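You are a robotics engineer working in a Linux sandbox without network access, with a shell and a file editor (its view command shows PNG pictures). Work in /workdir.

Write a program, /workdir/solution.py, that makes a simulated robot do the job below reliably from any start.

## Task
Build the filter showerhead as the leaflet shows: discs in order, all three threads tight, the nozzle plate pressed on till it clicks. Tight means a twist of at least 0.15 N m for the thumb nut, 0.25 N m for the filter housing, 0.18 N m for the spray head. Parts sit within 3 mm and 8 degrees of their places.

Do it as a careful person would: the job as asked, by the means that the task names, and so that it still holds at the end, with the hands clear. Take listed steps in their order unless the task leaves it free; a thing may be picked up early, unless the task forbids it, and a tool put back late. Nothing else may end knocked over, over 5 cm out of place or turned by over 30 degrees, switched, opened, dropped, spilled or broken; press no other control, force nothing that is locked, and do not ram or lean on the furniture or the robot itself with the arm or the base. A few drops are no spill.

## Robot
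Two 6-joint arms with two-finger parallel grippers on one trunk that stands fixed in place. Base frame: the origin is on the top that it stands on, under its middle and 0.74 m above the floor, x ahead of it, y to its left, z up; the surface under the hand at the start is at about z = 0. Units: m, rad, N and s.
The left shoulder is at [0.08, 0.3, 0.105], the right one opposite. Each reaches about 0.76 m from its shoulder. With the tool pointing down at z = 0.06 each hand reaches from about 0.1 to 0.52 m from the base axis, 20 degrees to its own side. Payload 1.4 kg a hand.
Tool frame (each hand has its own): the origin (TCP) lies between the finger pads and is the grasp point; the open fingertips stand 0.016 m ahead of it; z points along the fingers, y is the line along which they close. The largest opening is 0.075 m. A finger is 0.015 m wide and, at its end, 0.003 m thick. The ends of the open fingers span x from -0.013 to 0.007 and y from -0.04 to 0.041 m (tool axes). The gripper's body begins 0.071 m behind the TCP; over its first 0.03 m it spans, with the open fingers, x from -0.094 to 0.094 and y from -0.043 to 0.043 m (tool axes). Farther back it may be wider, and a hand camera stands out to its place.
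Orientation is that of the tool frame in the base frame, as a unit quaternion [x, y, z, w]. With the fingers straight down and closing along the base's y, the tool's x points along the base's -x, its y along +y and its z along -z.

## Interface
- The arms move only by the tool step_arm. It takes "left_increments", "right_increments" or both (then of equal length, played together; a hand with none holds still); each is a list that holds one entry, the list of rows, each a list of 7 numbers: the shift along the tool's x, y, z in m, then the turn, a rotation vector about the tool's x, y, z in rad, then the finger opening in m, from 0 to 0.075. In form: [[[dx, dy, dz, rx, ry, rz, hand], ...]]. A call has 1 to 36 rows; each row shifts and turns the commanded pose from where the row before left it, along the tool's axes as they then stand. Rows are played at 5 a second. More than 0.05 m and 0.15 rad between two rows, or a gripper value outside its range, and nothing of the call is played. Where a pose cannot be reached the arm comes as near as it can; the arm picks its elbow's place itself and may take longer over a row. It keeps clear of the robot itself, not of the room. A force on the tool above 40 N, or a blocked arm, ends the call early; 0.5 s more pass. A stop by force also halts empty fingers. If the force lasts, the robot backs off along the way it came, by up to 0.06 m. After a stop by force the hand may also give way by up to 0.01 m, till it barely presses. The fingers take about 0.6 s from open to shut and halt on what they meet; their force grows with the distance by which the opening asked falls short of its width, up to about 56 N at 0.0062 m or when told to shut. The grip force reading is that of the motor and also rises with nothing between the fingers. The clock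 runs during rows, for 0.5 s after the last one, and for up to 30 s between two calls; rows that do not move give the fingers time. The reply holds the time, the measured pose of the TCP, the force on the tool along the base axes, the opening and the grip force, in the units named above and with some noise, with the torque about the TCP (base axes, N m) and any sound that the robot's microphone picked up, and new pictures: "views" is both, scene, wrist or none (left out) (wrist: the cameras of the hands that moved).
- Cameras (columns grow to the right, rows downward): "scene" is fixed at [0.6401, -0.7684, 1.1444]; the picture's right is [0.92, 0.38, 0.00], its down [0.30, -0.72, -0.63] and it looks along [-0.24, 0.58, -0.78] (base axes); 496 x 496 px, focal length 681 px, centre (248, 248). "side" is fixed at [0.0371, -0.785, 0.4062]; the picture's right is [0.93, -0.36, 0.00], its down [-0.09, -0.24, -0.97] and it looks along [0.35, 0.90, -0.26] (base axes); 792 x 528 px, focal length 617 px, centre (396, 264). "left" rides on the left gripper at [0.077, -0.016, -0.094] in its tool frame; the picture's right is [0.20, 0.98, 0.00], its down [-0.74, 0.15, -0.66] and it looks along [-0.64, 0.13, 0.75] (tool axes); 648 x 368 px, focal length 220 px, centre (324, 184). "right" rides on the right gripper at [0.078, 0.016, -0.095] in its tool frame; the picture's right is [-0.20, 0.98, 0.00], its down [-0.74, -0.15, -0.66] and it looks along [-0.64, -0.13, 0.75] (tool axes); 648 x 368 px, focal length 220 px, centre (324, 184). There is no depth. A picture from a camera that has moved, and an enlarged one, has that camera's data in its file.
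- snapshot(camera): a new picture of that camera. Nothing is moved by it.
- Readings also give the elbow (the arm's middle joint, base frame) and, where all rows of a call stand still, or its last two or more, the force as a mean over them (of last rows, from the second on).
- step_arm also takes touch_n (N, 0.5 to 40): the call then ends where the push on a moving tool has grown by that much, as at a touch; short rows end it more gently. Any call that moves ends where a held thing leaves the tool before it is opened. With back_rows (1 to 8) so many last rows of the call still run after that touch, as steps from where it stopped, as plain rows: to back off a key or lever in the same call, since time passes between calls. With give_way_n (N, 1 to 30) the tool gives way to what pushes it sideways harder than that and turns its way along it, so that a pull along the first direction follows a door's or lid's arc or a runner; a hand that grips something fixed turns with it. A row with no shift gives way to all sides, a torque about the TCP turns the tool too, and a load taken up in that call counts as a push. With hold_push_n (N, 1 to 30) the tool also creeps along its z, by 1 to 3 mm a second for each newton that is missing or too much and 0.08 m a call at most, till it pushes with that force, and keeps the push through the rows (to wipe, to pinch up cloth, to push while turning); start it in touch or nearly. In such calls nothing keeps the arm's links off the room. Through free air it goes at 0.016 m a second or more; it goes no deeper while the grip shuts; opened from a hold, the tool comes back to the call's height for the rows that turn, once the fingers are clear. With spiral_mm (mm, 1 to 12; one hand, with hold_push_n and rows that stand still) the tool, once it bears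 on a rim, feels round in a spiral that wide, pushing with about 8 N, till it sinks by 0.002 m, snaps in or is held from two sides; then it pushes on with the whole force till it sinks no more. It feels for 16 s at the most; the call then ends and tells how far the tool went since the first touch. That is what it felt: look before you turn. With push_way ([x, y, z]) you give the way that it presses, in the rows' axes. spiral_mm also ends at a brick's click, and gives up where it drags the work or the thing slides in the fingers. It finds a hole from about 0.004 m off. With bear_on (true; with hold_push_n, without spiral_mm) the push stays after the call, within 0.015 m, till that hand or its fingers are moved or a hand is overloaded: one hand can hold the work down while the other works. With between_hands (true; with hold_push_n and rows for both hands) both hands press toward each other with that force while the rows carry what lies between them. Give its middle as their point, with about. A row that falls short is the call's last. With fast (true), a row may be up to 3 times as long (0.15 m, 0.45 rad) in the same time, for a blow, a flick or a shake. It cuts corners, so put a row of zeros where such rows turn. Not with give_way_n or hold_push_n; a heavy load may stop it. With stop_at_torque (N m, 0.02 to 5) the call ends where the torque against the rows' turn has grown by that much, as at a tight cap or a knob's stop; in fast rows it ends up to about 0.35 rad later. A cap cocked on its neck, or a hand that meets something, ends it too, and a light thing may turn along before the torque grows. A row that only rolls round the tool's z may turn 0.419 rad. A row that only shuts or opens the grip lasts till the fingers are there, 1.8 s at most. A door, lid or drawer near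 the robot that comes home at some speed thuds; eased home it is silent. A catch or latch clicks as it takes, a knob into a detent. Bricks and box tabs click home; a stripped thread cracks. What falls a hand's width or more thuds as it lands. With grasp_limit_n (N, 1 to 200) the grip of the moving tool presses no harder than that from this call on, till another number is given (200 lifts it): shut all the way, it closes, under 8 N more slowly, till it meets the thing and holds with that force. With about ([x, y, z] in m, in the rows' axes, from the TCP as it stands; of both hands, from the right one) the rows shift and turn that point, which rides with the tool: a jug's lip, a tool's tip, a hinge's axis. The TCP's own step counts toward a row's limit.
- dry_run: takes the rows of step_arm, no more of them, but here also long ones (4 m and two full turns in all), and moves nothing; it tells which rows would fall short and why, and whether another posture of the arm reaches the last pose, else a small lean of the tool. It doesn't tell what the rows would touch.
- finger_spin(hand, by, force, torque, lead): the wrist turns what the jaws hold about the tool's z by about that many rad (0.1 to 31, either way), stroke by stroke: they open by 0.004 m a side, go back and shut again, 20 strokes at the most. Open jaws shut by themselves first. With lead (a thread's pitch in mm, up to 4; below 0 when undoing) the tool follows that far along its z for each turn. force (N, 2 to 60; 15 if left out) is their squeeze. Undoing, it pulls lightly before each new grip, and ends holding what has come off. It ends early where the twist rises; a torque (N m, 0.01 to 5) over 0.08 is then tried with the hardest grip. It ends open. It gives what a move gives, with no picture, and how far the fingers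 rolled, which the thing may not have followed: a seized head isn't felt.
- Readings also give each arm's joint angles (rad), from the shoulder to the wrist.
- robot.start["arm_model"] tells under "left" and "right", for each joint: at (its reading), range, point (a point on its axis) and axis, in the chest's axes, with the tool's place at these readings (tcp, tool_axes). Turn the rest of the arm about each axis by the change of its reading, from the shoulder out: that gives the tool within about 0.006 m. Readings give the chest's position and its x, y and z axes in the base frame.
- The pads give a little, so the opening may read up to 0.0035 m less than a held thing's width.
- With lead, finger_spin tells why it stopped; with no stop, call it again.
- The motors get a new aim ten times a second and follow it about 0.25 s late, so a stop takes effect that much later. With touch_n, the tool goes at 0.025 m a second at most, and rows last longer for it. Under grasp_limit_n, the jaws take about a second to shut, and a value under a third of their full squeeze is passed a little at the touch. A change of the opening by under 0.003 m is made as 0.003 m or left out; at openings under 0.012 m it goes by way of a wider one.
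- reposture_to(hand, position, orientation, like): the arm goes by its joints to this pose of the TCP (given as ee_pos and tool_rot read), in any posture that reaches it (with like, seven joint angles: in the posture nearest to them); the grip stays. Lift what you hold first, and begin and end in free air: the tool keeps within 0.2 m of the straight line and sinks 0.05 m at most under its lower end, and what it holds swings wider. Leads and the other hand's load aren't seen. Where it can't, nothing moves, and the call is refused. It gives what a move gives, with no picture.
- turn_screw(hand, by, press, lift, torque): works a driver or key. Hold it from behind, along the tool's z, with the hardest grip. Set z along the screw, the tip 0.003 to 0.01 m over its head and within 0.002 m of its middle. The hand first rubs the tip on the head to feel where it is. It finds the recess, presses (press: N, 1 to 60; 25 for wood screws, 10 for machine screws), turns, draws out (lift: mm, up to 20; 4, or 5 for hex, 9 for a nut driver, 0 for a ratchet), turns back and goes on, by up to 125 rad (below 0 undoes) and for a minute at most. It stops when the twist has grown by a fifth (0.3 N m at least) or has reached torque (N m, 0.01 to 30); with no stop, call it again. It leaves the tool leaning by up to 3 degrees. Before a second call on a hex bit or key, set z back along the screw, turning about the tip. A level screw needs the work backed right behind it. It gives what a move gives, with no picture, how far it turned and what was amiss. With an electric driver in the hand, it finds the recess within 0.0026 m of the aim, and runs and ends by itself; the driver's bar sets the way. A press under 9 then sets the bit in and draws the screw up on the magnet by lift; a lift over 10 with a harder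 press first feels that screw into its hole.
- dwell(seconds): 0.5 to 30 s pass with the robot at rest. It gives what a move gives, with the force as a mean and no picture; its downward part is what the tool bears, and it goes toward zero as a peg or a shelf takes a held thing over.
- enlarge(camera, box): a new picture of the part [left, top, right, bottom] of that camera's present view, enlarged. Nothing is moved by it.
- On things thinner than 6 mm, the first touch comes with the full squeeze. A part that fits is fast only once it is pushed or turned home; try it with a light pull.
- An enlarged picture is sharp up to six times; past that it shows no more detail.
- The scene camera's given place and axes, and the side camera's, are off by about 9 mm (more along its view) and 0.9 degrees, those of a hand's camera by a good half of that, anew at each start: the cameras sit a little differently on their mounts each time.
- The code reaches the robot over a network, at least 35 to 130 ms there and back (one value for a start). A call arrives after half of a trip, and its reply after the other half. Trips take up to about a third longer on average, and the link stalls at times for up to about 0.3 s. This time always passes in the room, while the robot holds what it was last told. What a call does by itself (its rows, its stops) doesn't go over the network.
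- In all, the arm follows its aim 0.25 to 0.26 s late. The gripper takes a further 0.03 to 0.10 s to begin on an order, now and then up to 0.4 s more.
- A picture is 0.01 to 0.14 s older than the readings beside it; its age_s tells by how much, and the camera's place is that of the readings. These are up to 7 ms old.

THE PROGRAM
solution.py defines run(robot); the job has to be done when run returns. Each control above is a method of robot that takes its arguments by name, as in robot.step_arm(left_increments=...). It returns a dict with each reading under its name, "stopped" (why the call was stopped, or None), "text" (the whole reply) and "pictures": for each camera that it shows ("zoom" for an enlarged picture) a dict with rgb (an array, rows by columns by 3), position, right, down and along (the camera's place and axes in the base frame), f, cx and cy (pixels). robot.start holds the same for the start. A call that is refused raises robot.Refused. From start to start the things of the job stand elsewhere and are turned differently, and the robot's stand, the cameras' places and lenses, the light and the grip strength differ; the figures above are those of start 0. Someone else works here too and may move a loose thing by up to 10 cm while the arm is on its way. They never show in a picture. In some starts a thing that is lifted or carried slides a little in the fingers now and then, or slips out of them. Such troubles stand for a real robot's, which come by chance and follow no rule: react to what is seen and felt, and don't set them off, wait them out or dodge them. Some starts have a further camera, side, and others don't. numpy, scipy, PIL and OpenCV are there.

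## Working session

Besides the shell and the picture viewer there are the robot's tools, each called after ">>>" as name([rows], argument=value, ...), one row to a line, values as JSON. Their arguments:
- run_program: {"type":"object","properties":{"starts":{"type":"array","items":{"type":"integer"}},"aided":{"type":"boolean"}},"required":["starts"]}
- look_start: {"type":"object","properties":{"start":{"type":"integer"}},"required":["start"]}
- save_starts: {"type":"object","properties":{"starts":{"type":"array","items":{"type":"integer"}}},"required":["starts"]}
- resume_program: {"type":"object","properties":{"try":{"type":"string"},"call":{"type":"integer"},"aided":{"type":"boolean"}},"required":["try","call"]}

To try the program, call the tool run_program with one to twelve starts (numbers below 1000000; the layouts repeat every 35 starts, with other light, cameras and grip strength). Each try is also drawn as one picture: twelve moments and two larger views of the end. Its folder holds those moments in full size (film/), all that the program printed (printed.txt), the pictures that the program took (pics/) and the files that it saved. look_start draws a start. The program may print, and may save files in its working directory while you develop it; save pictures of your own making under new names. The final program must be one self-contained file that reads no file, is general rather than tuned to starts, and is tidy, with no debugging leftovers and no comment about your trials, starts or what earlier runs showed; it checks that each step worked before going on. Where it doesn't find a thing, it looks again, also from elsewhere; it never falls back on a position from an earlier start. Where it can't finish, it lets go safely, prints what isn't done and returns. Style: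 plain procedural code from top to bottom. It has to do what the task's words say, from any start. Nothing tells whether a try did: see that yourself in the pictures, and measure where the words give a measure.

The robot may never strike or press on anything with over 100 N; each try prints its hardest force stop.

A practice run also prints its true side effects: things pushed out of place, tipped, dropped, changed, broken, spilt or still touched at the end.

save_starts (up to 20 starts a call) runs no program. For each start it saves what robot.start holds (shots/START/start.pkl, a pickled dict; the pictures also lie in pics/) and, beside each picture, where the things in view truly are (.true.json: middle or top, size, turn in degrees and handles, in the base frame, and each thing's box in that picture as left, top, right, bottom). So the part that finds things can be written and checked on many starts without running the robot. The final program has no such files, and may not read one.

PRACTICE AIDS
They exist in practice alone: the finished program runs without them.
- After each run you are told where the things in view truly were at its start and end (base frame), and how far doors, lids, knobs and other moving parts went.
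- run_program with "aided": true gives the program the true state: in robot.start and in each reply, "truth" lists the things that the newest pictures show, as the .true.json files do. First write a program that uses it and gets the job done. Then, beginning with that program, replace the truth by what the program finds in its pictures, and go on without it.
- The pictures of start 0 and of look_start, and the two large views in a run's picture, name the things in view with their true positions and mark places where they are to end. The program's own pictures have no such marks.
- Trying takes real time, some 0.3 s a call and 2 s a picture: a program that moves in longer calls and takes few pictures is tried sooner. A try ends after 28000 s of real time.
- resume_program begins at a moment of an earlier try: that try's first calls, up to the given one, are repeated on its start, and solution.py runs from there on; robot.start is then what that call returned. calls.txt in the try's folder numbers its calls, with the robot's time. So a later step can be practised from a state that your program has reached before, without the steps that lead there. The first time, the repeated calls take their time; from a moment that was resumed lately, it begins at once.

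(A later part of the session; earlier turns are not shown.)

```bash
cd /workdir && ls && wc -l src/*.py
```

```text
T0.pkl
W.pkl
a.txt
a1.py
a10.py
a2.py
a3.py
a4.py
a5.py
a6.py
a7.py
a8.py
a9.py
all0.pkl
b.txt
cal1.py
cal2.py
cal3.py
cal4.py
cb.py
dr.py
e1.py
e10.py
e11.py
e12.py
e13.py
e14.py
e15.py
e16.py
e17.py
e18.py
e19.py
e2.py
e20.py
e21.py
e22.py
e23.py
e24.py
e25.py
e26.py
e27.py
e28.py
e29.py
e3.py
e30.py
e4.py
e5.py
e50.py
e51.py
e52.py
e53.py
e54.py
e55.py
e6.py
e60.py
e7.py
e8.py
e9.py
ed.py
ed1.py
ed2.py
ed3.py
ed4.py
err0.pkl
err13.pkl
err20.pkl
err8.pkl
explib.py
f1.txt
f2.txt
f3.txt
feas.py
fine0.pkl
fine12.pkl
fine13.pkl
fine16.pkl
fine20.pkl
fine24.pkl
fine29.pkl
fine3.pkl
fine30.pkl
fine33.pkl
fine6.pkl
fine8.pkl
geo1.py
id0.pkl
id0b.pkl
id12.pkl
id13.pkl
id16.pkl
id20.pkl
id24.pkl
id29.pkl
id3.pkl
id30.pkl
id33.pkl
id6.pkl
id8.pkl
kin.py
lib0.py
m.png
m_s.png
m_w.png
mem.py
mk.sh
mkres.py
mon.txt
off.py
p1.py
p2.py
p3.py
p4.py
p5.py
pics
plan.py
res.py
ringx.py
rough.pkl
runs
shots
solution.py
src
src_ctx11
src_ctx5
src_ctx6
src_ctx7
src_ctx9
start0
sub.py
summ.py
t.py
t1.py
t_abs.py
t_align.py
t_c.py
t_col.py
t_dent.py
t_ext.py
t_ext2.py
t_ext3.py
t_far.py
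t_reach.py
t_ring.py
t_ring2.py
t_seal.py
t_w.py
t_z.py
tf.py
tools.py
tr.py
vis.py
why.py
x0.py
x1.py
x2.py
   192 src/a_arm.py
   118 src/b_move.py
   133 src/c_plan.py
    63 src/d_see.py
    53 src/dev.py
   121 src/e_match.py
    94 src/f_colour.py
   122 src/g_calib.py
    96 src/h_find.py
   195 src/i_parts.py
   364 src/j_take.py
   341 src/k_fit.py
    98 src/l_run.py
  1990 total
```

```bash
cd /workdir && cat src/a_arm.py src/b_move.py
```

```text
from functools import partial

import cv2
import numpy as np
from scipy.optimize import least_squares
from scipy.spatial.distance import cdist
from scipy.spatial.transform import Rotation

SIDE = {"left": 1, "right": -1}
OTHER = {"left": "right", "right": "left"}
UP = np.array([0.0, 0.0, 1.0])
TABLE = np.array([0.35, 0.05, 0.0])
WIDE = 0.075

# The six joints of an arm: their ranges, their stiffness, the lag that friction gives them, and a raised resting posture.
LOW = np.array([-2.1, -0.9, 0.42, -1.536, -1.536, -2.059])
HIGH = np.array([2.1, 2.059, 3.054, 1.536, 1.536, 2.059])
STIFF = np.array([80, 80, 80, 10, 10, 10])
LAG = np.array([0.004, 0.012, 0.012, 0.011, 0.006, 0.006])
REST = np.array([0.0, -0.55, 1.75, 1.3, 0.0, 0.0])
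AXES = (2, 1, 1, 1, 0, 2)
LINKS = np.array([[0.02, 0, 0], [0, 0, 0.264], [-0.06, 0, 0.245], [0, 0, 0.074], [0, 0, 0], [0.044, 0, 0.1663]])
MAST = np.array([(0, 0, 0.01, 0.055)] + [(-0.3 * max(z - 0.1, 0), 0, z, 0.04) for z in np.arange(0.06, 0.7, 0.04)])

# What makes an arm differ from its readings: joint zeros, joint sag per N m, shift and turn of its foot,
# shift and turn of its camera. The usual value and the spread of each.
ZERO, SAG, FOOT, LEAN, MOUNT, SKEW = slice(0, 6), slice(6, 12), slice(12, 15), slice(15, 18), slice(18, 21), slice(21, 24)
USUAL = np.r_[np.zeros(6), 0, 0.001, 0.002, 0.008, 0.027, 0, 0, 0, 0.008, 0, -0.008, 0, np.zeros(6)]
SPREAD = np.r_[0.015, 0.02, 0.02, 0.06, 0.035, 0.035, 1e-6, 0.0005, 0.001, 0.003, 0.008, 1e-6,
               [0.015] * 3, [0.009] * 3, [0.007] * 3, [0.008] * 3]

state = {}
errors = {}
aim = {}
opening = {}
load = {}
things = {}
held = {}
built = []
tried = []


class Trouble(Exception):
    """A step that did not work."""


class Missing(Trouble):
    """A part that was looked for everywhere in vain."""


# ---------------------------------------------------------------- geometry

def norm(v):
    return np.linalg.norm(v, axis=-1)


def unit(v):
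    return v / (norm(v)[..., None] + 1e-12)


def rot(vector):
    return Rotation.from_rotvec(vector).as_matrix()


def rotvec(matrix):
    return Rotation.from_matrix(matrix).as_rotvec()


def turn(axis, angle):
    """Turns about the x, y or z axis, for one angle or an array of them."""
    angle = np.asarray(angle, float)
    matrix = np.zeros(angle.shape + (3, 3))
    i, j = (axis + 1) % 3, (axis + 2) % 3
    matrix[..., axis, axis] = 1
    matrix[..., i, i] = matrix[..., j, j] = np.cos(angle)
    matrix[..., j, i] = np.sin(angle)
    matrix[..., i, j] = -np.sin(angle)
    return matrix


def apply(matrix, vector):
    return (matrix @ np.asarray(vector)[..., None])[..., 0]


def tool_axes(heading, tilt):
    """The fingers close level; they point down at tilt 0 and rise toward the heading."""
    return turn(2, heading) @ turn(1, np.pi - np.asarray(tilt))


def foot(hand):
    return np.array([0.06, 0.3 * SIDE[hand], 0.105])


def bearing(hand, point):
    way = point - foot(hand)
    return np.arctan2(way[1], way[0])


# ---------------------------------------------------------------- the arms

def chain(hand, q):
    """The places of the joints followed by the TCP, and the axes of each link."""
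    points, frames = [np.broadcast_to(foot(hand), q.shape[:-1] + (3,))], [np.eye(3)]
    for j in range(6):
        frames.append(frames[-1] @ turn(AXES[j], q[..., j]))
        points.append(points[-1] + frames[-1] @ LINKS[j])
    return points, frames[1:]


def forward(hand, q):
    points, frames = chain(hand, q)
    return points[6], frames[5]


def jacobian(hand, q):
    """How the TCP shifts and the tool turns with each joint, one row a joint."""
    points, frames = chain(hand, q)
    axes = np.array([frames[j][:, AXES[j]] for j in range(6)])
    return np.c_[np.cross(axes, points[6] - np.array(points[:6])), axes]


def inverse(hand, p, axes):
    """Joint angles for tool poses; the elbow comes out straight where they are too far."""
    wrist = p - axes @ LINKS[5] - foot(hand)
    swing = np.arctan2(wrist[..., 1], wrist[..., 0])
    local = turn(2, -swing) @ axes
    pitch = (np.arctan2(local[..., 0, 2], local[..., 2, 2]) + 1) % (2 * np.pi) - 1
    out = norm(wrist[..., :2]) - 0.02 - 0.074 * np.sin(pitch)
    up = wrist[..., 2] - 0.074 * np.cos(pitch)
    a, b = 0.264, norm(LINKS[2])
    bend = np.arccos(np.clip((out ** 2 + up ** 2 - a * a - b * b) / (2 * a * b), -1, 1))
    shoulder = np.arctan2(out, up) - np.arctan2(b * np.sin(bend), a + b * np.cos(bend))
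    elbow = bend + np.arctan2(0.06, 0.245)
    return np.stack([swing, shoulder, elbow, pitch - shoulder - elbow, -np.arcsin(np.clip(local[..., 1, 2], -1, 1)),
                     np.arctan2(local[..., 1, 0], local[..., 1, 1])], -1)


def weight_torque(hand, q):
    """The torque that the arm's own weight puts on each joint."""
    points, frames = chain(hand, q)
    masses = [(1, 1.47, (points[1] + points[2]) / 2), (2, 0.98, (points[2] + points[3]) / 2),
              (3, 0.47, (points[3] + points[4]) / 2), (5, 0.9, points[4] + 0.053 * frames[5][..., 2])]
    torque = np.zeros(q.shape)
    for j in range(1, 5):
        lever = sum(mass * (middle - points[j]) for link, mass, middle in masses if link >= j)
        axis = frames[j][..., AXES[j]]
        torque[..., j] = 9.81 * (lever[..., 0] * axis[..., 1] - lever[..., 1] * axis[..., 0])
    return torque


def true_joints(hand, q, e):
    return q + e[ZERO] + e[SAG] * weight_torque(hand, q)


def true_pose(hand, q, e=None):
    """Where the tool really is at these joint readings."""
    e = errors[hand] if e is None else e
    p, axes = forward(hand, true_joints(hand, q, e))
    lean = rot(e[LEAN])
    return foot(hand) + e[FOOT] + (p - foot(hand)) @ lean.T, lean @ axes


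def joints_for(hand, p, axes):
    """The joint readings at which the tool really is at this pose."""
    e = errors[hand]
    lean = rot(e[LEAN])
    q = inverse(hand, foot(hand) + (p - foot(hand) - e[FOOT]) @ lean, lean.T @ axes) - e[ZERO]
    return q - e[SAG] * weight_torque(hand, q)


def slack(q):
    """How far the joints are from the ends of their ranges, and the elbow from being stretched."""
    return np.minimum((q - LOW) * [1, 1, 0.5, 1, 1, 1], HIGH - q).min(-1)


def reading(hand, name):
    return np.array(state["reply"][f"{hand}_{name}"])


def joints(hand):
    j, s = reading(hand, "joint angles"), SIDE[hand]
    q = np.array([-s * j[0], j[1], j[3], j[4], -s * (j[5] - np.pi / 2), -s * j[6]])
    fine = inverse(hand, reading(hand, "ee_pos"), forward(hand, q)[1])
    return fine if np.abs(fine - q).max() < 0.01 else q


def pose(hand):
    return true_pose(hand, joints(hand))


def width(hand):
    return float(reading(hand, "gripper_width"))


# ---------------------------------------------------------------- moving

def command(name, **arguments):
    reply = getattr(state["robot"], name)(**arguments)
    if "left_ee_pos" in reply:
        state["reply"] = reply
    return reply


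def rows_to(hand, p, axes, least=1):
    """Rows that take the commanded pose to this one, rounded as the robot rounds them."""
    p0, axes0 = aim[hand]
    count = max(least, int(norm(p - p0) / 0.048) + 1, int(norm(rotvec(axes0.T @ axes)) / 0.145) + 1)
    rows = []
    for left in range(count, 0, -1):
        shift, spin = np.round((p - p0) @ axes0 / left, 4), np.round(rotvec(axes0.T @ axes) / left, 4)
        p0, axes0 = p0 + axes0 @ shift, axes0 @ rot(spin)
        rows.append([*shift.tolist(), *spin.tolist(), opening[hand]])
    aim[hand] = p0, axes0
    return rows


def still(hand, count):
    return [[0.0] * 6 + [opening[hand]]] * count


def rebase(hand):
    """Makes the commanded pose the measured one, so that it is known again."""
    aim[hand] = forward(hand, joints(hand))
    try:
        command("reposture_to", hand=hand, position=reading(hand, "ee_pos").tolist(),
                orientation=reading(hand, "tool_rot").tolist(), like=reading(hand, "joint angles").tolist())
    except state["robot"].Refused:
        pass


def send(hand, rows, **options):
    """Plays rows and tells whether they ran to their end."""
    for first in range(0, len(rows), 36):
        reply = command("step_arm", **{f"{hand}_increments": [rows[first:first + 36]]}, **options)
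        if reply["stopped"] or "out of reach" in reply["text"] or "commanded pose" in reply["text"]:
            for each in SIDE:
                rebase(each)
            if len(load[hand]) and "left the tool" in reply["text"]:
                held["gone"] = True
                raise Trouble(f"the {held['name']} slipped out of the fingers")
            return False
    return True


def follow(hand, path, rest=0, push=0.0, **options):
    """Goes through these joint readings, one row each, leading every joint by its lag and bearing down with a push in N."""
    path = np.vstack([joints(hand), path])
    lead, rows = inverse(hand, *aim[hand]) - path[0], []
    for before, q, force in zip(path, path[1:], np.broadcast_to(push, len(path) - 1)):
        lead = np.clip(lead + 4 * (q - before), -LAG, LAG)
        rows += rows_to(hand, *forward(hand, q + lead - force * jacobian(hand, q)[:, 2] / STIFF))
    return send(hand, rows + still(hand, rest), **options)


def settle(hand, p, axes, tolerance=0.0005, tries=10):
    """Nudges the joints through their friction till the tool is at this pose; the last bit is left to the wrist."""
    goal, weights = joints_for(hand, p, axes), np.array([1, 1, 0.4])
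    if norm(p - pose(hand)[0]) > 0.004 or np.abs(goal - joints(hand)).max() > 0.04:
        glide(hand, p, axes, 0.004)
    for count in range(tries):
        q, (at, turned) = joints(hand), pose(hand)
        off, askew, allowed = (p - at) * weights, norm(rotvec(turned.T @ axes)), tolerance * (1 + count / tries)
        if norm(off) < allowed and askew < 0.02:
            return True
        wrist = jacobian(hand, q)[3:5, :3] * weights
        trim = np.linalg.lstsq(wrist.T, off, rcond=None)[0]
        miss = np.r_[0, 0, 0, trim, 0] if norm(off - trim @ wrist) < 0.8 * allowed and askew + norm(trim) < 0.02 else goal - q
        way = np.sign(miss) * (abs(miss) > 0.0007)
        lead = way * (np.maximum(way * (inverse(hand, *aim[hand]) - q), 0.7 * LAG) + abs(miss))
        if not send(hand, rows_to(hand, *forward(hand, q + np.clip(lead, -0.04, 0.04)), 3) + still(hand, 1)):
            break
    return False


def line(start, end, step):
    """Tool poses at even steps along a straight line."""
    spin = rotvec(start[1].T @ end[1])
    count = int(max(norm(end[0] - start[0]) / step, norm(spin) / (5 * step))) + 1
    part = np.arange(1, count + 1)[:, None] / count
    return start[0] + part * (end[0] - start[0]), start[1] @ rot(part * spin)


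def glide(hand, p, axes, step=0.012, **options):
    """Moves the tool along a straight line."""
    return follow(hand, joints_for(hand, *line(pose(hand), (p, axes), step)), **options)


def sink(hand, p, axes, depth=0.012):
    """Lowers the tool to a pose or onto what holds it up; over the last depth, each short move makes up for the one before."""
    left = np.clip(pose(hand)[0][2] - p[2] - 0.002, 0, depth)
    out = unit((p - foot(hand)) * [1, 1, 0])
    across = np.cross(UP, out)
    free, gaps = glide(hand, p + left * UP, axes, 0.003), []
    while free:
        off = p - pose(hand)[0]
        gaps.append(-off[2])
        if gaps[-1] < 0.0006 or (len(gaps) > 8 and gaps[-9] - gaps[-1] < 0.0015):
            break
        step = np.clip(min(left, gaps[-1]), 0.0008, 0.0015)
        left = min(left, gaps[-1]) - step
        shift = 0.6 * (off @ out) * out + (abs(off @ across) > 0.0005) * (off @ across) * across - step * UP
        free = send(hand, rows_to(hand, aim[hand][0] + shift, aim[hand][1]))
    state["gaps"] = np.round(np.array(gaps) * 1000, 1)  # dev


def fingers(hand, to, force=200, step=1.0):
    """Opens or shuts the fingers, by steps of at least the given size if there is one."""
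    gaps = np.linspace(width(hand), to, int(abs(to - width(hand)) / step) + 1)[1:-1]
    opening[hand] = round(float(to), 4)
    send(hand, [[0.0] * 6 + [round(gap, 4)] for gap in gaps.tolist()] + still(hand, 2), grasp_limit_n=force)
```

```bash
cd /workdir && cat src/k_fit.py src/l_run.py
```

```text
# ---------------------------------------------------------------- putting a part on the tower

def watch_tower(hand, height, heading):
    """Sets a hand's camera to see the tower across a heading; tells whether it got there."""
    swing = (heading - bearing(hand, tower_at(0))) % np.pi - np.pi / 2
    return look_at(hand, tower_at(height), 0.7, 0.25, swing, 0, [post(tower_at(0), 0.085, 0.4)])


def tower_view(hand, thing):
    """A close-up of a part at the tower, with the camera placed by the tower itself; None if that is not made out."""
    view, tower = close_up(hand, thing["p"] - 0.005 * UP, 0.045), dict(things["stand"], play=(0.003, 0.0005, 0.01))
    if refine([tower], [view], (6, 3, 1.5, 0.7))[0] < 0.2:
        return None
    if thing["name"] in RINGS:
        view = filtered(view, RINGS[thing["name"]][0])
    back, height = rot(np.cross(tower["axis"], UP)), thing["p"][2]
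    state["askew", hand] = tower["p"] + height * tower["axis"] - tower_at(height)
    return dict(view, p=tower_at(0) + back @ (view["p"] - tower["p"]), R=back @ view["R"], tower=things["stand"])


def seen_on_tower(guesses, hands, reach, least=0.25):
    """A part at the tower as the hands' cameras show it; None if they show it near none of the guesses."""
    weights, places = [], []
    for hand in hands:
        view = tower_view(hand, guesses[0])
        part, sure = best_fit([dict(guess, play=(reach / 2000, reach / 2000, 0.1)) for guess in guesses], [view], reach) if view else (None, 0)
        if view: trace("tower", view, [things["stand"], part], f"{hand} {sure:.2f} {np.round((part['p'] - tower_at(0)) * 1000, 1)} {np.round(np.degrees(part['axis'])[:2], 1)} {np.round(state['askew', hand] * 1000, 1)}", [things["stand"], guesses[0]])  # dev
        if sure > least:
            side = unit(np.cross(UP, part["p"] - view["p"]))
            weights.append(sure ** 2 * (np.outer(side, side) + 0.03 * np.eye(3)))
            places.append(weights[-1] @ np.array([part["p"], part["axis"]]).T)
            guesses, reach = [part] + guesses, min(reach, 5)
    if not weights:
        return None
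    p, axis = np.linalg.solve(sum(weights), sum(places)).T
    return dict(guesses[0], p=p, axis=unit(axis))


def swivelled(hand, angle):
    """The held part as it would be had it turned between the fingertips."""
    thing, (p, axes) = in_hand(hand), pose(hand)
    tips, turned = p + axes @ CORNER, rot(angle * axes[:, 1])
    return dict(thing, p=tips + turned @ (thing["p"] - tips), axis=turned @ thing["axis"])


def axis_for(part):
    """The axis with which a part is put on: upright, but a ring may keep a slight lean."""
    return part["axis"] if part["name"] in RINGS and norm(part["axis"][:2]) < 0.25 else UP


def align(hand, hands, goal):
    """Measures how the part sits in the fingers and brings it upright to the goal over the tower."""
    for reach in (10, 4, 4, 4):
        if not holding(hand, held["name"]):
            raise Trouble(f"the {held['name']} is no longer in the fingers")
        part = seen_on_tower([swivelled(hand, angle) for angle in (0, 0.2, -0.2, 0.4, -0.4)], hands, reach)
        if part is None:
            raise Trouble(f"the {held['name']} is not seen in the fingers")
        say("  off", np.round((part["p"] - goal) * 1000, 1), np.round(np.degrees(part["axis"][:2]), 1))  # dev
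        keep_in_hand(hand, part)
        axis = axis_for(part)
        settle(hand, *carry_pose(hand, goal, axis=axis), 0.0007, 4)
        if norm((part["p"] - goal)[:2]) < 0.002 and norm(part["axis"] - axis) < 0.05:
            return


def lower(hand, name):
    """Lets the held part down to where it lands, feeling to and fro while it is held up; tells whether it got there."""
    entry, lands, axis = PARTS[name]["entry"], PARTS[name]["lands"], axis_for(in_hand(hand))
    p, axes = carry_pose(hand, tower_at(max(entry - 0.006, lands - 0.002)), axis=axis)
    for offset in [np.zeros(3), *hoop(1.3, 0, 6)[[0, 3, 1, 4, 2, 5]]]:
        sink(hand, p + offset, axes, 0.015)
        say("  sunk", np.round((in_hand(hand)["p"] - tower_at(0)) * 1000, 1), status(hand))  # dev
        if in_hand(hand)["p"][2] < max(entry - 0.003, lands + 0.001):
            if lands < entry - 0.007:
                sink(hand, *carry_pose(hand, tower_at(lands - 0.002) + offset / 2), 0.008)
                say("  landed", np.round((in_hand(hand)["p"] - tower_at(0)) * 1000, 1), status(hand))  # dev
            return in_hand(hand)["p"][2] < lands + 0.003 + 0.3 * max(entry - lands, 0)
    return False


def rise(hand, height):
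    p, axes = pose(hand)
    glide(hand, p + height * UP, axes, 0.008)


def put_on(name):
    """Fetches a part and lets it go on the tower; the hand that holds the seal by its wall leans away from the rod."""
    hand, tilt = fetch(name)
    heading, over = best_at_tower(hand, name, tilt)[1], max(PARTS[name]["entry"] + 0.008, PARTS[name]["lands"] + 0.002)
    p, axes = carry_pose(hand, tower_at(0), tool_axes(heading, tilt), turn(2, heading) @ turn(0, -0.1 * (name == "seal")) @ UP)
    travel(hand, joints_for(hand, p + clear_height(name) * UP, axes))
    hands = [hand, OTHER[hand]] if watch_tower(OTHER[hand], over, heading) else [hand]
    glide(hand, p + (over + 0.002) * UP, axes, 0.006)
    settle(hand, p + over * UP, axes, 0.001, 3)
    for _ in range(3):
        align(hand, hands, tower_at(over))
        if lower(hand, name):
            break
        rise(hand, over - in_hand(hand)["p"][2])
    else:
        raise Trouble(f"the {name} does not go on")
    let_go(hand)
    note(dict(things[name], p=tower_at(PARTS[name]["lands"]), axis=UP))
    rise(hand, clear_height(name) - PARTS[name]["lands"])
    return hands


# ---------------------------------------------------------------- driving a part home

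def tips_height(hand):
    p, axes = pose(hand)
    return (p + axes @ CORNER)[2]


def tips_over(name, tilt, gap, wish=None):
    """Brings the handiest pair of fingertips over the tower, along a wished heading; gives the hand, heading and pose for height 0."""
    axes = tool_axes(HEADINGS, tilt)
    p = tower_at(0) - axes @ CORNER
    costs = {hand: heading_costs(hand, name, p, axes, gap) + (0 if wish is None else 4 * np.sin(HEADINGS - wish) ** 2) for hand in SIDE}
    hand = min(SIDE, key=lambda hand: costs[hand].min())
    k = costs[hand].argmin()
    if np.isinf(costs[hand][k]):
        raise Trouble(f"neither hand can press on the {name}")
    travel(OTHER[hand], REST)
    fingers(hand, gap)
    travel(hand, joints_for(hand, p[k] + (clear_height(name) + 0.01) * UP, axes[k]))
    return hand, HEADINGS[k], p[k], axes[k]


def bear_down(hand, goal, force):
    """Pushes down toward a posture ever harder, up to a force or a snap, and eases off; tells whether a snap was heard."""
    heard, push = False, 0
    while push < force and not heard:
        if not follow(hand, [goal] * 3, 1, push + np.array([1, 2, 3])):
            return "heard:" in state["reply"]["text"]
        heard, push = "heard:" in state["reply"]["text"], push + 3
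        state["zs"] = state.get("zs", [])[:push // 3 - 1] + [round(float(tips_height(hand)) * 1000, 1)]  # dev
    say("  pushed", push, state["zs"], status(hand))  # dev
    follow(hand, [joints(hand)] * (push // 3 + 1), 1, np.arange(push, -1, -3))
    return heard


def ring_by_colour(view, name):
    """The pose of a ring's middle at the tower that covers most of its colour in a view, and the share of it that shows that colour."""
    inner, (outer, height), seat, top = KINDS[name][1][0, 0], size_of(name), PARTS[name]["seat"], tower_at(PARTS[name]["entry"])
    far, fine = norm(top - view["p"]), np.sqrt(outer) / 140
    cell = int(view["f"] * fine / far) + 1
    grid = pixel_grid(view, cell)
    like, seen = cv2.blur(painted(view, RINGS[name][0]), (cell, cell))[grid[..., 1], grid[..., 0]].reshape(-1, 2).T / 200
    ways, depth, eye = rays(view, grid).reshape(-1, 3), np.full(like.shape, far), view["p"] - tower_at(0)
    for step in outer / 2 ** np.arange(6):
        depth += step * (1 - 2 * hidden(things["stand"]["shape"], eye + depth[:, None] * ways, eye))
    body = np.vstack([hoop(1000 * r, 500 * z, int(7 * outer / fine)) for r in np.linspace(inner + fine / 2, outer - fine / 2, 4)
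                      for z in np.linspace(fine - height, height - fine, int(height / fine) + 1)])

    def covered(poses):
        points = poses[:, None, :3] + body @ np.swapaxes(tipped(poses), 1, 2)
        cells = np.clip(project(view, points) // cell, 0, np.array(grid.shape[1::-1]) - 1).astype(int) @ [1, grid.shape[1]]
        cover = np.zeros((len(poses), len(like) + 1))
        np.put_along_axis(cover, np.where(norm(points - view["p"]) < depth[cells], cells, -1), 1, 1)
        buried = (points[..., 2] < top[2]) & (norm((points - top)[..., :2]) < np.where(points[..., 2] < seat, outer, inner - 0.001))
        return cover[:, :-1], buried.mean(1)

    def score(poses):
        parts = map(covered, np.array_split(poses, len(poses) // 100))
        return np.concatenate([cover @ (like - 0.35 * seen) * fine ** 2 / (4 * outer * height) - buried for cover, buried in parts])

    starts = [[*(tower_at(z + height / 2) + 0.7 * outer * norm(lean) * lean), *np.cross(UP, lean)]
              for tilt in range(0, 1000, 130) for lean in hoop(tilt, 0, 1 + tilt // 30) for z in np.linspace(seat, top[2], 6)]
    best = improve(score, np.array(starts), [0.07 * outer, 0.07 * outer, 0.0015, 0.1, 0.1, 0], 300)[0]
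    cover = covered(best[None])[0][0]
    return best, cover @ like / (cover @ seen + 5)


def ring_on_tower(hand, name):
    """A ring as a hand's camera shows it on the tower, and how far its highest side is over its seat; None if it is not there."""
    view = tower_view(hand, dict(things[name], p=tower_at(PARTS[name]["entry"])))
    middle, sure = ring_by_colour(view, name) if view else (None, 0)
    if view and sure < 0.55: trace("ring", view, [things["stand"]], f"{sure:.2f}")  # dev
    if sure < 0.55:
        return None
    axis, (outer, height) = tipped(middle)[:, 2], size_of(name)
    ring = dict(things[name], p=middle[:3] - axis * height / 2, axis=axis, play=(0.001, 0.001, 0.03))
    refine([ring], [view], (1.5, 1, 0.7))
    trace("ring", view, [things["stand"], ring], f"{hand[0]} {np.degrees(heading_of(hand)):.0f} {sure:.2f} high {(ring['p'][2] + outer * norm(ring['axis'][:2]) - PARTS[name]['seat']) * 1000:.1f} {np.round((ring['p'] - tower_at(0))[:2] * 1000, 1)} {np.round(np.degrees(ring['axis'])[:2])}")  # dev
    return dict(ring, high=ring["p"][2] + outer * norm(ring["axis"][:2]) - PARTS[name]["seat"])


def hover(hand, name, p, axes):
    """Holds the fingertips over a ring on the tower, and gives the ring as it is seen from there."""
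    settle(hand, p + (PARTS[name]["entry"] + 0.008 + size_of(name)[0] / 2) * UP, axes, 0.0007, 3)
    return ring_on_tower(hand, name)


def high_edge(ring, axes):
    """The way along the closing line to a ring's high side, and how far out that way and how high its inner top edge lies there."""
    out = axes[:, 1] * (1 if ring["axis"] @ axes[:, 1] < 0 else -1)
    edge = ring["p"] + size_of(ring["name"])[1] * ring["axis"] + ring["shape"][0, 0] * unit(out - (out @ ring["axis"]) * ring["axis"])
    return out, (edge - tower_at(0)) @ out, edge[2]


def hook(hand, ring, p, axes):
    """Reaches into a ring that hangs on the tower's top with one fingertip, and draws its high side out over the edge."""
    name, (out, far, high) = ring["name"], high_edge(ring, axes)
    level, half = PARTS[name]["entry"] + 0.001, RINGS[name][1] / 2
    start = max(far - 0.004 - (high - level) / 2, 0.0065 if name == "seal" else -0.01)
    settle(hand, p + (start - half) * out + (high + 0.004) * UP, axes, 0.0007, 3)
    sink(hand, p + (start - half) * out + level * UP, axes, 0.02)
    for far in steps(start, ring["shape"][0, 0] - 0.003, 0.002):
        send(hand, rows_to(hand, aim[hand][0] + np.clip(far - half - (pose(hand)[0] - p) @ out, 0, 0.002) * out, aim[hand][1]))
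    say("  hooked", round(start * 1000, 1), round(((pose(hand)[0] - p) @ out + half) * 1000, 1), round(tips_height(hand) * 1000, 1), status(hand))  # dev
    glide(hand, pose(hand)[0] - 0.003 * out, axes)


def push_home(hand, ring, p, axes, force):
    """Pushes a ring down with a fingertip on each side; one starts on its high side, and leads that past the tower's top."""
    name, (out, far, high) = ring["name"], high_edge(ring, axes)
    level = PARTS[name]["entry"] + 0.001
    inward = max(RINGS[name][1] / 2 - far - 0.0005, 0) * (high > level + 0.001)
    for part in np.linspace(1, 0, 1 + int(inward / 0.001)) * (inward > 0.001):
        sink(hand, p - part * inward * out + (level + part * (high - 0.001 - level)) * UP, axes)
    if not inward:
        settle(hand, p + (level + 0.001) * UP, axes, 0.0004, 3)
    sink(hand, p + (PARTS[name]["seat"] + size_of(name)[1] - 0.001) * UP, axes, 0.03)
    say("  combed", round(tips_height(hand) * 1000, 1), round(inward * 1000, 1), np.round((pose(hand)[0] - p) @ turn(2, heading_of(hand)) * 1000, 1)[:2])  # dev
    bear_down(hand, joints_for(hand, p + (PARTS[name]["seat"] + size_of(name)[1]) * UP, axes), force)


def comb(name):
    """Works a ring down, each time at its highest side; tells whether it is then seen in its seat."""
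    (_, gap, force), depth = RINGS[name], PARTS[name]["entry"] - PARTS[name]["seat"]
    wish, hooks, pushes, unseen, home = None, 0, 0, 0, False
    for count in range(12):
        hand, heading, p, axes = tips_over(name, np.radians(50), gap, wish)
        ring = hover(hand, name, p, axes)
        if ring and (count or norm(ring["axis"][:2]) < 1.1 * abs(ring["axis"] @ axes[:, 1]) + 0.03):
            middle = p + (state["askew", hand] @ axes[:, 1]) * axes[:, 1]
            hooks = (hooks + 1) * (ring["high"] > depth - 0.001 + 0.002 * hooks)
            if hooks:
                hook(hand, ring, middle, axes)
            else:
                ahead = turn(2, heading)[:, 0]
                push_home(hand, ring, middle - (0.001 + np.clip(0.06 * ring["axis"] @ ahead, -0.003, 0.003)) * ahead, axes, force + 3 * (pushes // 3))
                pushes += 1
            ring = hover(hand, name, p, axes)
        rise(hand, clear_height(name) - tips_height(hand))
        unseen, wish = (unseen + 1) * (ring is None), heading + 1.2
        if ring and norm(ring["axis"][:2]) > 0.03:
            wish = np.arctan2(ring["axis"][1], ring["axis"][0]) + np.pi / 2
        home = ring is not None and ring["high"] < min(0.001 + 0.0005 * pushes, 0.003)
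        if home or unseen > 2:
            break
    return home


def press(name):
    """Presses on the middle of the plate with the shut fingertips; tells whether it clicked."""
    hand, _, p, axes = tips_over(name, np.radians(40), 0.0)
    top = PARTS[name]["lands"] + size_of(name)[1]
    sink(hand, p + (top - 0.002) * UP, axes)
    clicked = bear_down(hand, joints(hand), 36)
    rise(hand, 0.03)
    return clicked


def twist(hand):
    """The clockwise twist that a hand puts on the tower."""
    return reading(hand, "moment")[2] + np.cross(pose(hand)[0] - tower_at(0), reading(hand, "ft_force"))[2]


def heading_of(hand):
    return np.arctan2(*pose(hand)[1][1::-1, 2])


def widest_stroke(name):
    """The hand and tilt that turn a part farthest at one go, the heading at which to come down, and the stroke's first and last."""
    strokes = []
    for hand in SIDE:
        for rank, tilt in enumerate(PARTS[name]["tilts"]):
            cost, heading = best_at_tower(hand, name, tilt)
            turns = np.radians(np.arange(-120, 121, 5))
            p, axes = hold_pose(name, tower_at(PARTS[name]["seat"]), UP, heading + turns, tilt)
            free = np.isfinite(awkwardness(hand, p[:, None], axes[:, None], around_tower(name), gap_for(name)))
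            ends = np.r_[turns[~free | (slack(joints_for(hand, p, axes)) < 0.08)], turns[[0, -1]]]
            first, last = ends[ends >= 0].min() - 0.09, ends[ends <= 0].max() + 0.09
            strokes.append((cost + 0.1 * rank + last - first, hand, tilt, heading, heading + first, heading + last))
    if np.isinf(min(strokes)[0]):
        raise Trouble(f"neither hand can turn the {name}")
    return min(strokes)[1:]


def swing_round(hand, name, height, tilt, headings, **options):
    """Turns a hand about the tower through these headings; tells whether nothing stopped it."""
    return follow(hand, joints_for(hand, *hold_pose(name, tower_at(height), UP, np.array(headings), tilt)), **options)


def steps(start, end, size):
    return np.linspace(start, end, int(abs(end - start) / size) + 2)[1:]


def tighten(hand, name, height, tilt, last, tight):
    """Turns a snug part on by small steps, at most to the last heading; tells whether it took this twist."""
    twists = [0, 0]
    for heading in steps(heading_of(hand), last, 0.015)[:30]:
        swing_round(hand, name, height, tilt, [heading], rest=2)
        twists.append(twist(hand))
        if np.mean(twists[-3:]) >= tight or (len(twists) > 13 and max(twists[-4:]) < 0.6 * tight):
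            break
    say("  twists", np.round(twists[2:], 2))  # dev
    return np.mean(twists[-3:]) >= tight


def screw(name):
    """Runs a part down its thread stroke by stroke and tightens it; tells whether the twist was reached."""
    hand, tilt, middle, first, last = widest_stroke(name)
    say("  screw", hand, np.degrees([tilt, middle, first, last]).round())  # dev
    (asked, snug), height, heading, stops = THREADS[name], PARTS[name]["lands"], middle, 0
    travel(OTHER[hand], REST)
    fingers(hand, gap_for(name))
    travel(hand, joints_for(hand, *hold_pose(name, tower_at(clear_height(name)), UP, heading, tilt)))
    glide(hand, *hold_pose(name, tower_at(height), UP, heading, tilt), 0.008)
    for _ in range(int(60 / (first - last))):
        start = middle if stops % 2 else first
        swing_round(hand, name, height, tilt, steps(heading, start, 0.13))
        settle(hand, *hold_pose(name, tower_at(height), UP, start, tilt), 0.001, 3)
        gripped = grip(hand, name, 200 if name == "thumb nut" else PARTS[name]["grip"])
        free = not gripped or swing_round(hand, name, height, tilt, steps(start, last, 0.08), push=2, stop_at_torque=snug)
        done = not free and tighten(hand, name, height, tilt, last, asked * max(1.6 - 0.1 * stops, 1.3))
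        heading, stops = heading_of(hand), 0 if free else stops + 1
        say("  stroke", np.degrees(heading).round(), round(twist(hand), 2), round(height * 1000, 1), round((tips_height(hand) - PARTS[name]["tips"]) * 1000, 1), width(hand))  # dev
        height = max(PARTS[name]["seat"], height - PITCH * (start - heading) / (2 * np.pi))
        follow(hand, [joints(hand)] * 2)
        fingers(hand, gap_for(name))
        if done or not gripped:
            break
    swing_round(hand, name, height, tilt, steps(heading, middle, 0.13))
    rise(hand, clear_height(name) - height)
    return done


# ---------------------------------------------------------------- the job

def on_tower(name):
    """Guesses for a part on the tower, from its seat upward; its foot is left out, as the part below shows the same rim."""
    heights = np.linspace(PARTS[name]["seat"], PARTS[name]["entry"], int((PARTS[name]["entry"] - PARTS[name]["seat"]) / 0.008) + 2)
    return [{**things[name], "p": tower_at(height), "axis": UP, "from": 0.002} for height in heights[:5]]


def look_on_tower(name):
    """The part as a look at the tower from the side shows it, or None."""
    for hand in SIDE:
        travel(hand, REST)
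    for hand in sorted(SIDE, key=lambda hand: norm(tower_at(0) - foot(hand))):
        if watch_tower(hand, PARTS[name]["seat"], bearing(hand, tower_at(0)) + np.pi / 2):
            part = ring_on_tower(hand, name) if name in RINGS else seen_on_tower(on_tower(name), [hand], 6, 0.43)
            travel(hand, REST)
            if part is not None and part["p"][2] > PARTS[name]["seat"] - 0.003:
                return part
    return None


def seated(name, part):
    return part is not None and norm(part["p"] - tower_at(PARTS[name]["seat"])) < 0.003 and norm(part["axis"][:2]) < 0.12


def drive_home(name, hands):
    """Pushes, screws or presses a part into its seat, as it needs; tells whether it sits there."""
    if name in RINGS:
        return comb(name)
    if name in THREADS or name == "nozzle plate":
        return (screw if name in THREADS else press)(name) and seated(name, look_on_tower(name))
    return seated(name, seen_on_tower(on_tower(name), hands[-1:], 6, 0.43)) or seated(name, look_on_tower(name))


def empty_hands():
    """Lays down what a hand still holds, and takes both hands away."""
    for hand in SIDE:
        if len(load[hand]):
            (put_aside if holding(hand, held["name"]) and "gone" not in held else let_go)(hand)
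    for hand in sorted(SIDE, key=lambda hand: norm(pose(hand)[0] - tower_at(0.15))):
        travel(hand, REST)


def fit(name):
    """Puts a part on the tower and drives it home; after a mishap, it finds out where the part is and goes on from there."""
    placed = False
    for _ in range(6):
        try:
            if drive_home(name, [] if placed else put_on(name)):
                return
            print(f"The {name} does not sit in its place yet.")
        except Missing:
            raise
        except Trouble as trouble:
            print(f"A mishap: {trouble}.")
            say("TROUBLE", trouble)  # dev
        truth(name)  # dev
        for hand in SIDE:
            if len(load[hand]):
                note(dict(things[name], p=in_hand(hand)["p"] * [1, 1, 0]))
        empty_hands()
        placed = norm((things[name]["p"] - tower_at(0))[:2]) < 0.05 and look_on_tower(name) is not None
        if not placed and not find_again(name, things[name]["p"]):
            raise Missing(f"the {name} is nowhere to be seen")
    raise Trouble(f"the {name} could not be fitted")


def add_to_tower(name):
    seat = PARTS[name]["seat"]
    shape = KINDS[name][1] + [0, seat, 0]
    note(dict(things[name], p=tower_at(seat), axis=UP))
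    things["stand"]["shape"] = np.vstack([things["stand"]["shape"], [0, shape[0, 1], 0], shape, [0, shape[-1, 1], 0]])
    built.append(name)


def assemble():
    for name in PARTS:
        if name not in built:
            fit(name)
            add_to_tower(name)
            done_with(name)  # dev


def run(robot):
    begin(robot)
    try:
        survey()
        done_with("survey")  # dev
        assemble()
    except (Trouble, robot.Refused) as trouble:
        print(f"Stopped: {trouble}. Not done: {', '.join(name for name in PARTS if name not in built)}.")
        checkpoint("stopped")  # dev
    try:
        empty_hands()
    except (Trouble, robot.Refused) as trouble:
        print(f"The hands are not clear: {trouble}.")
```

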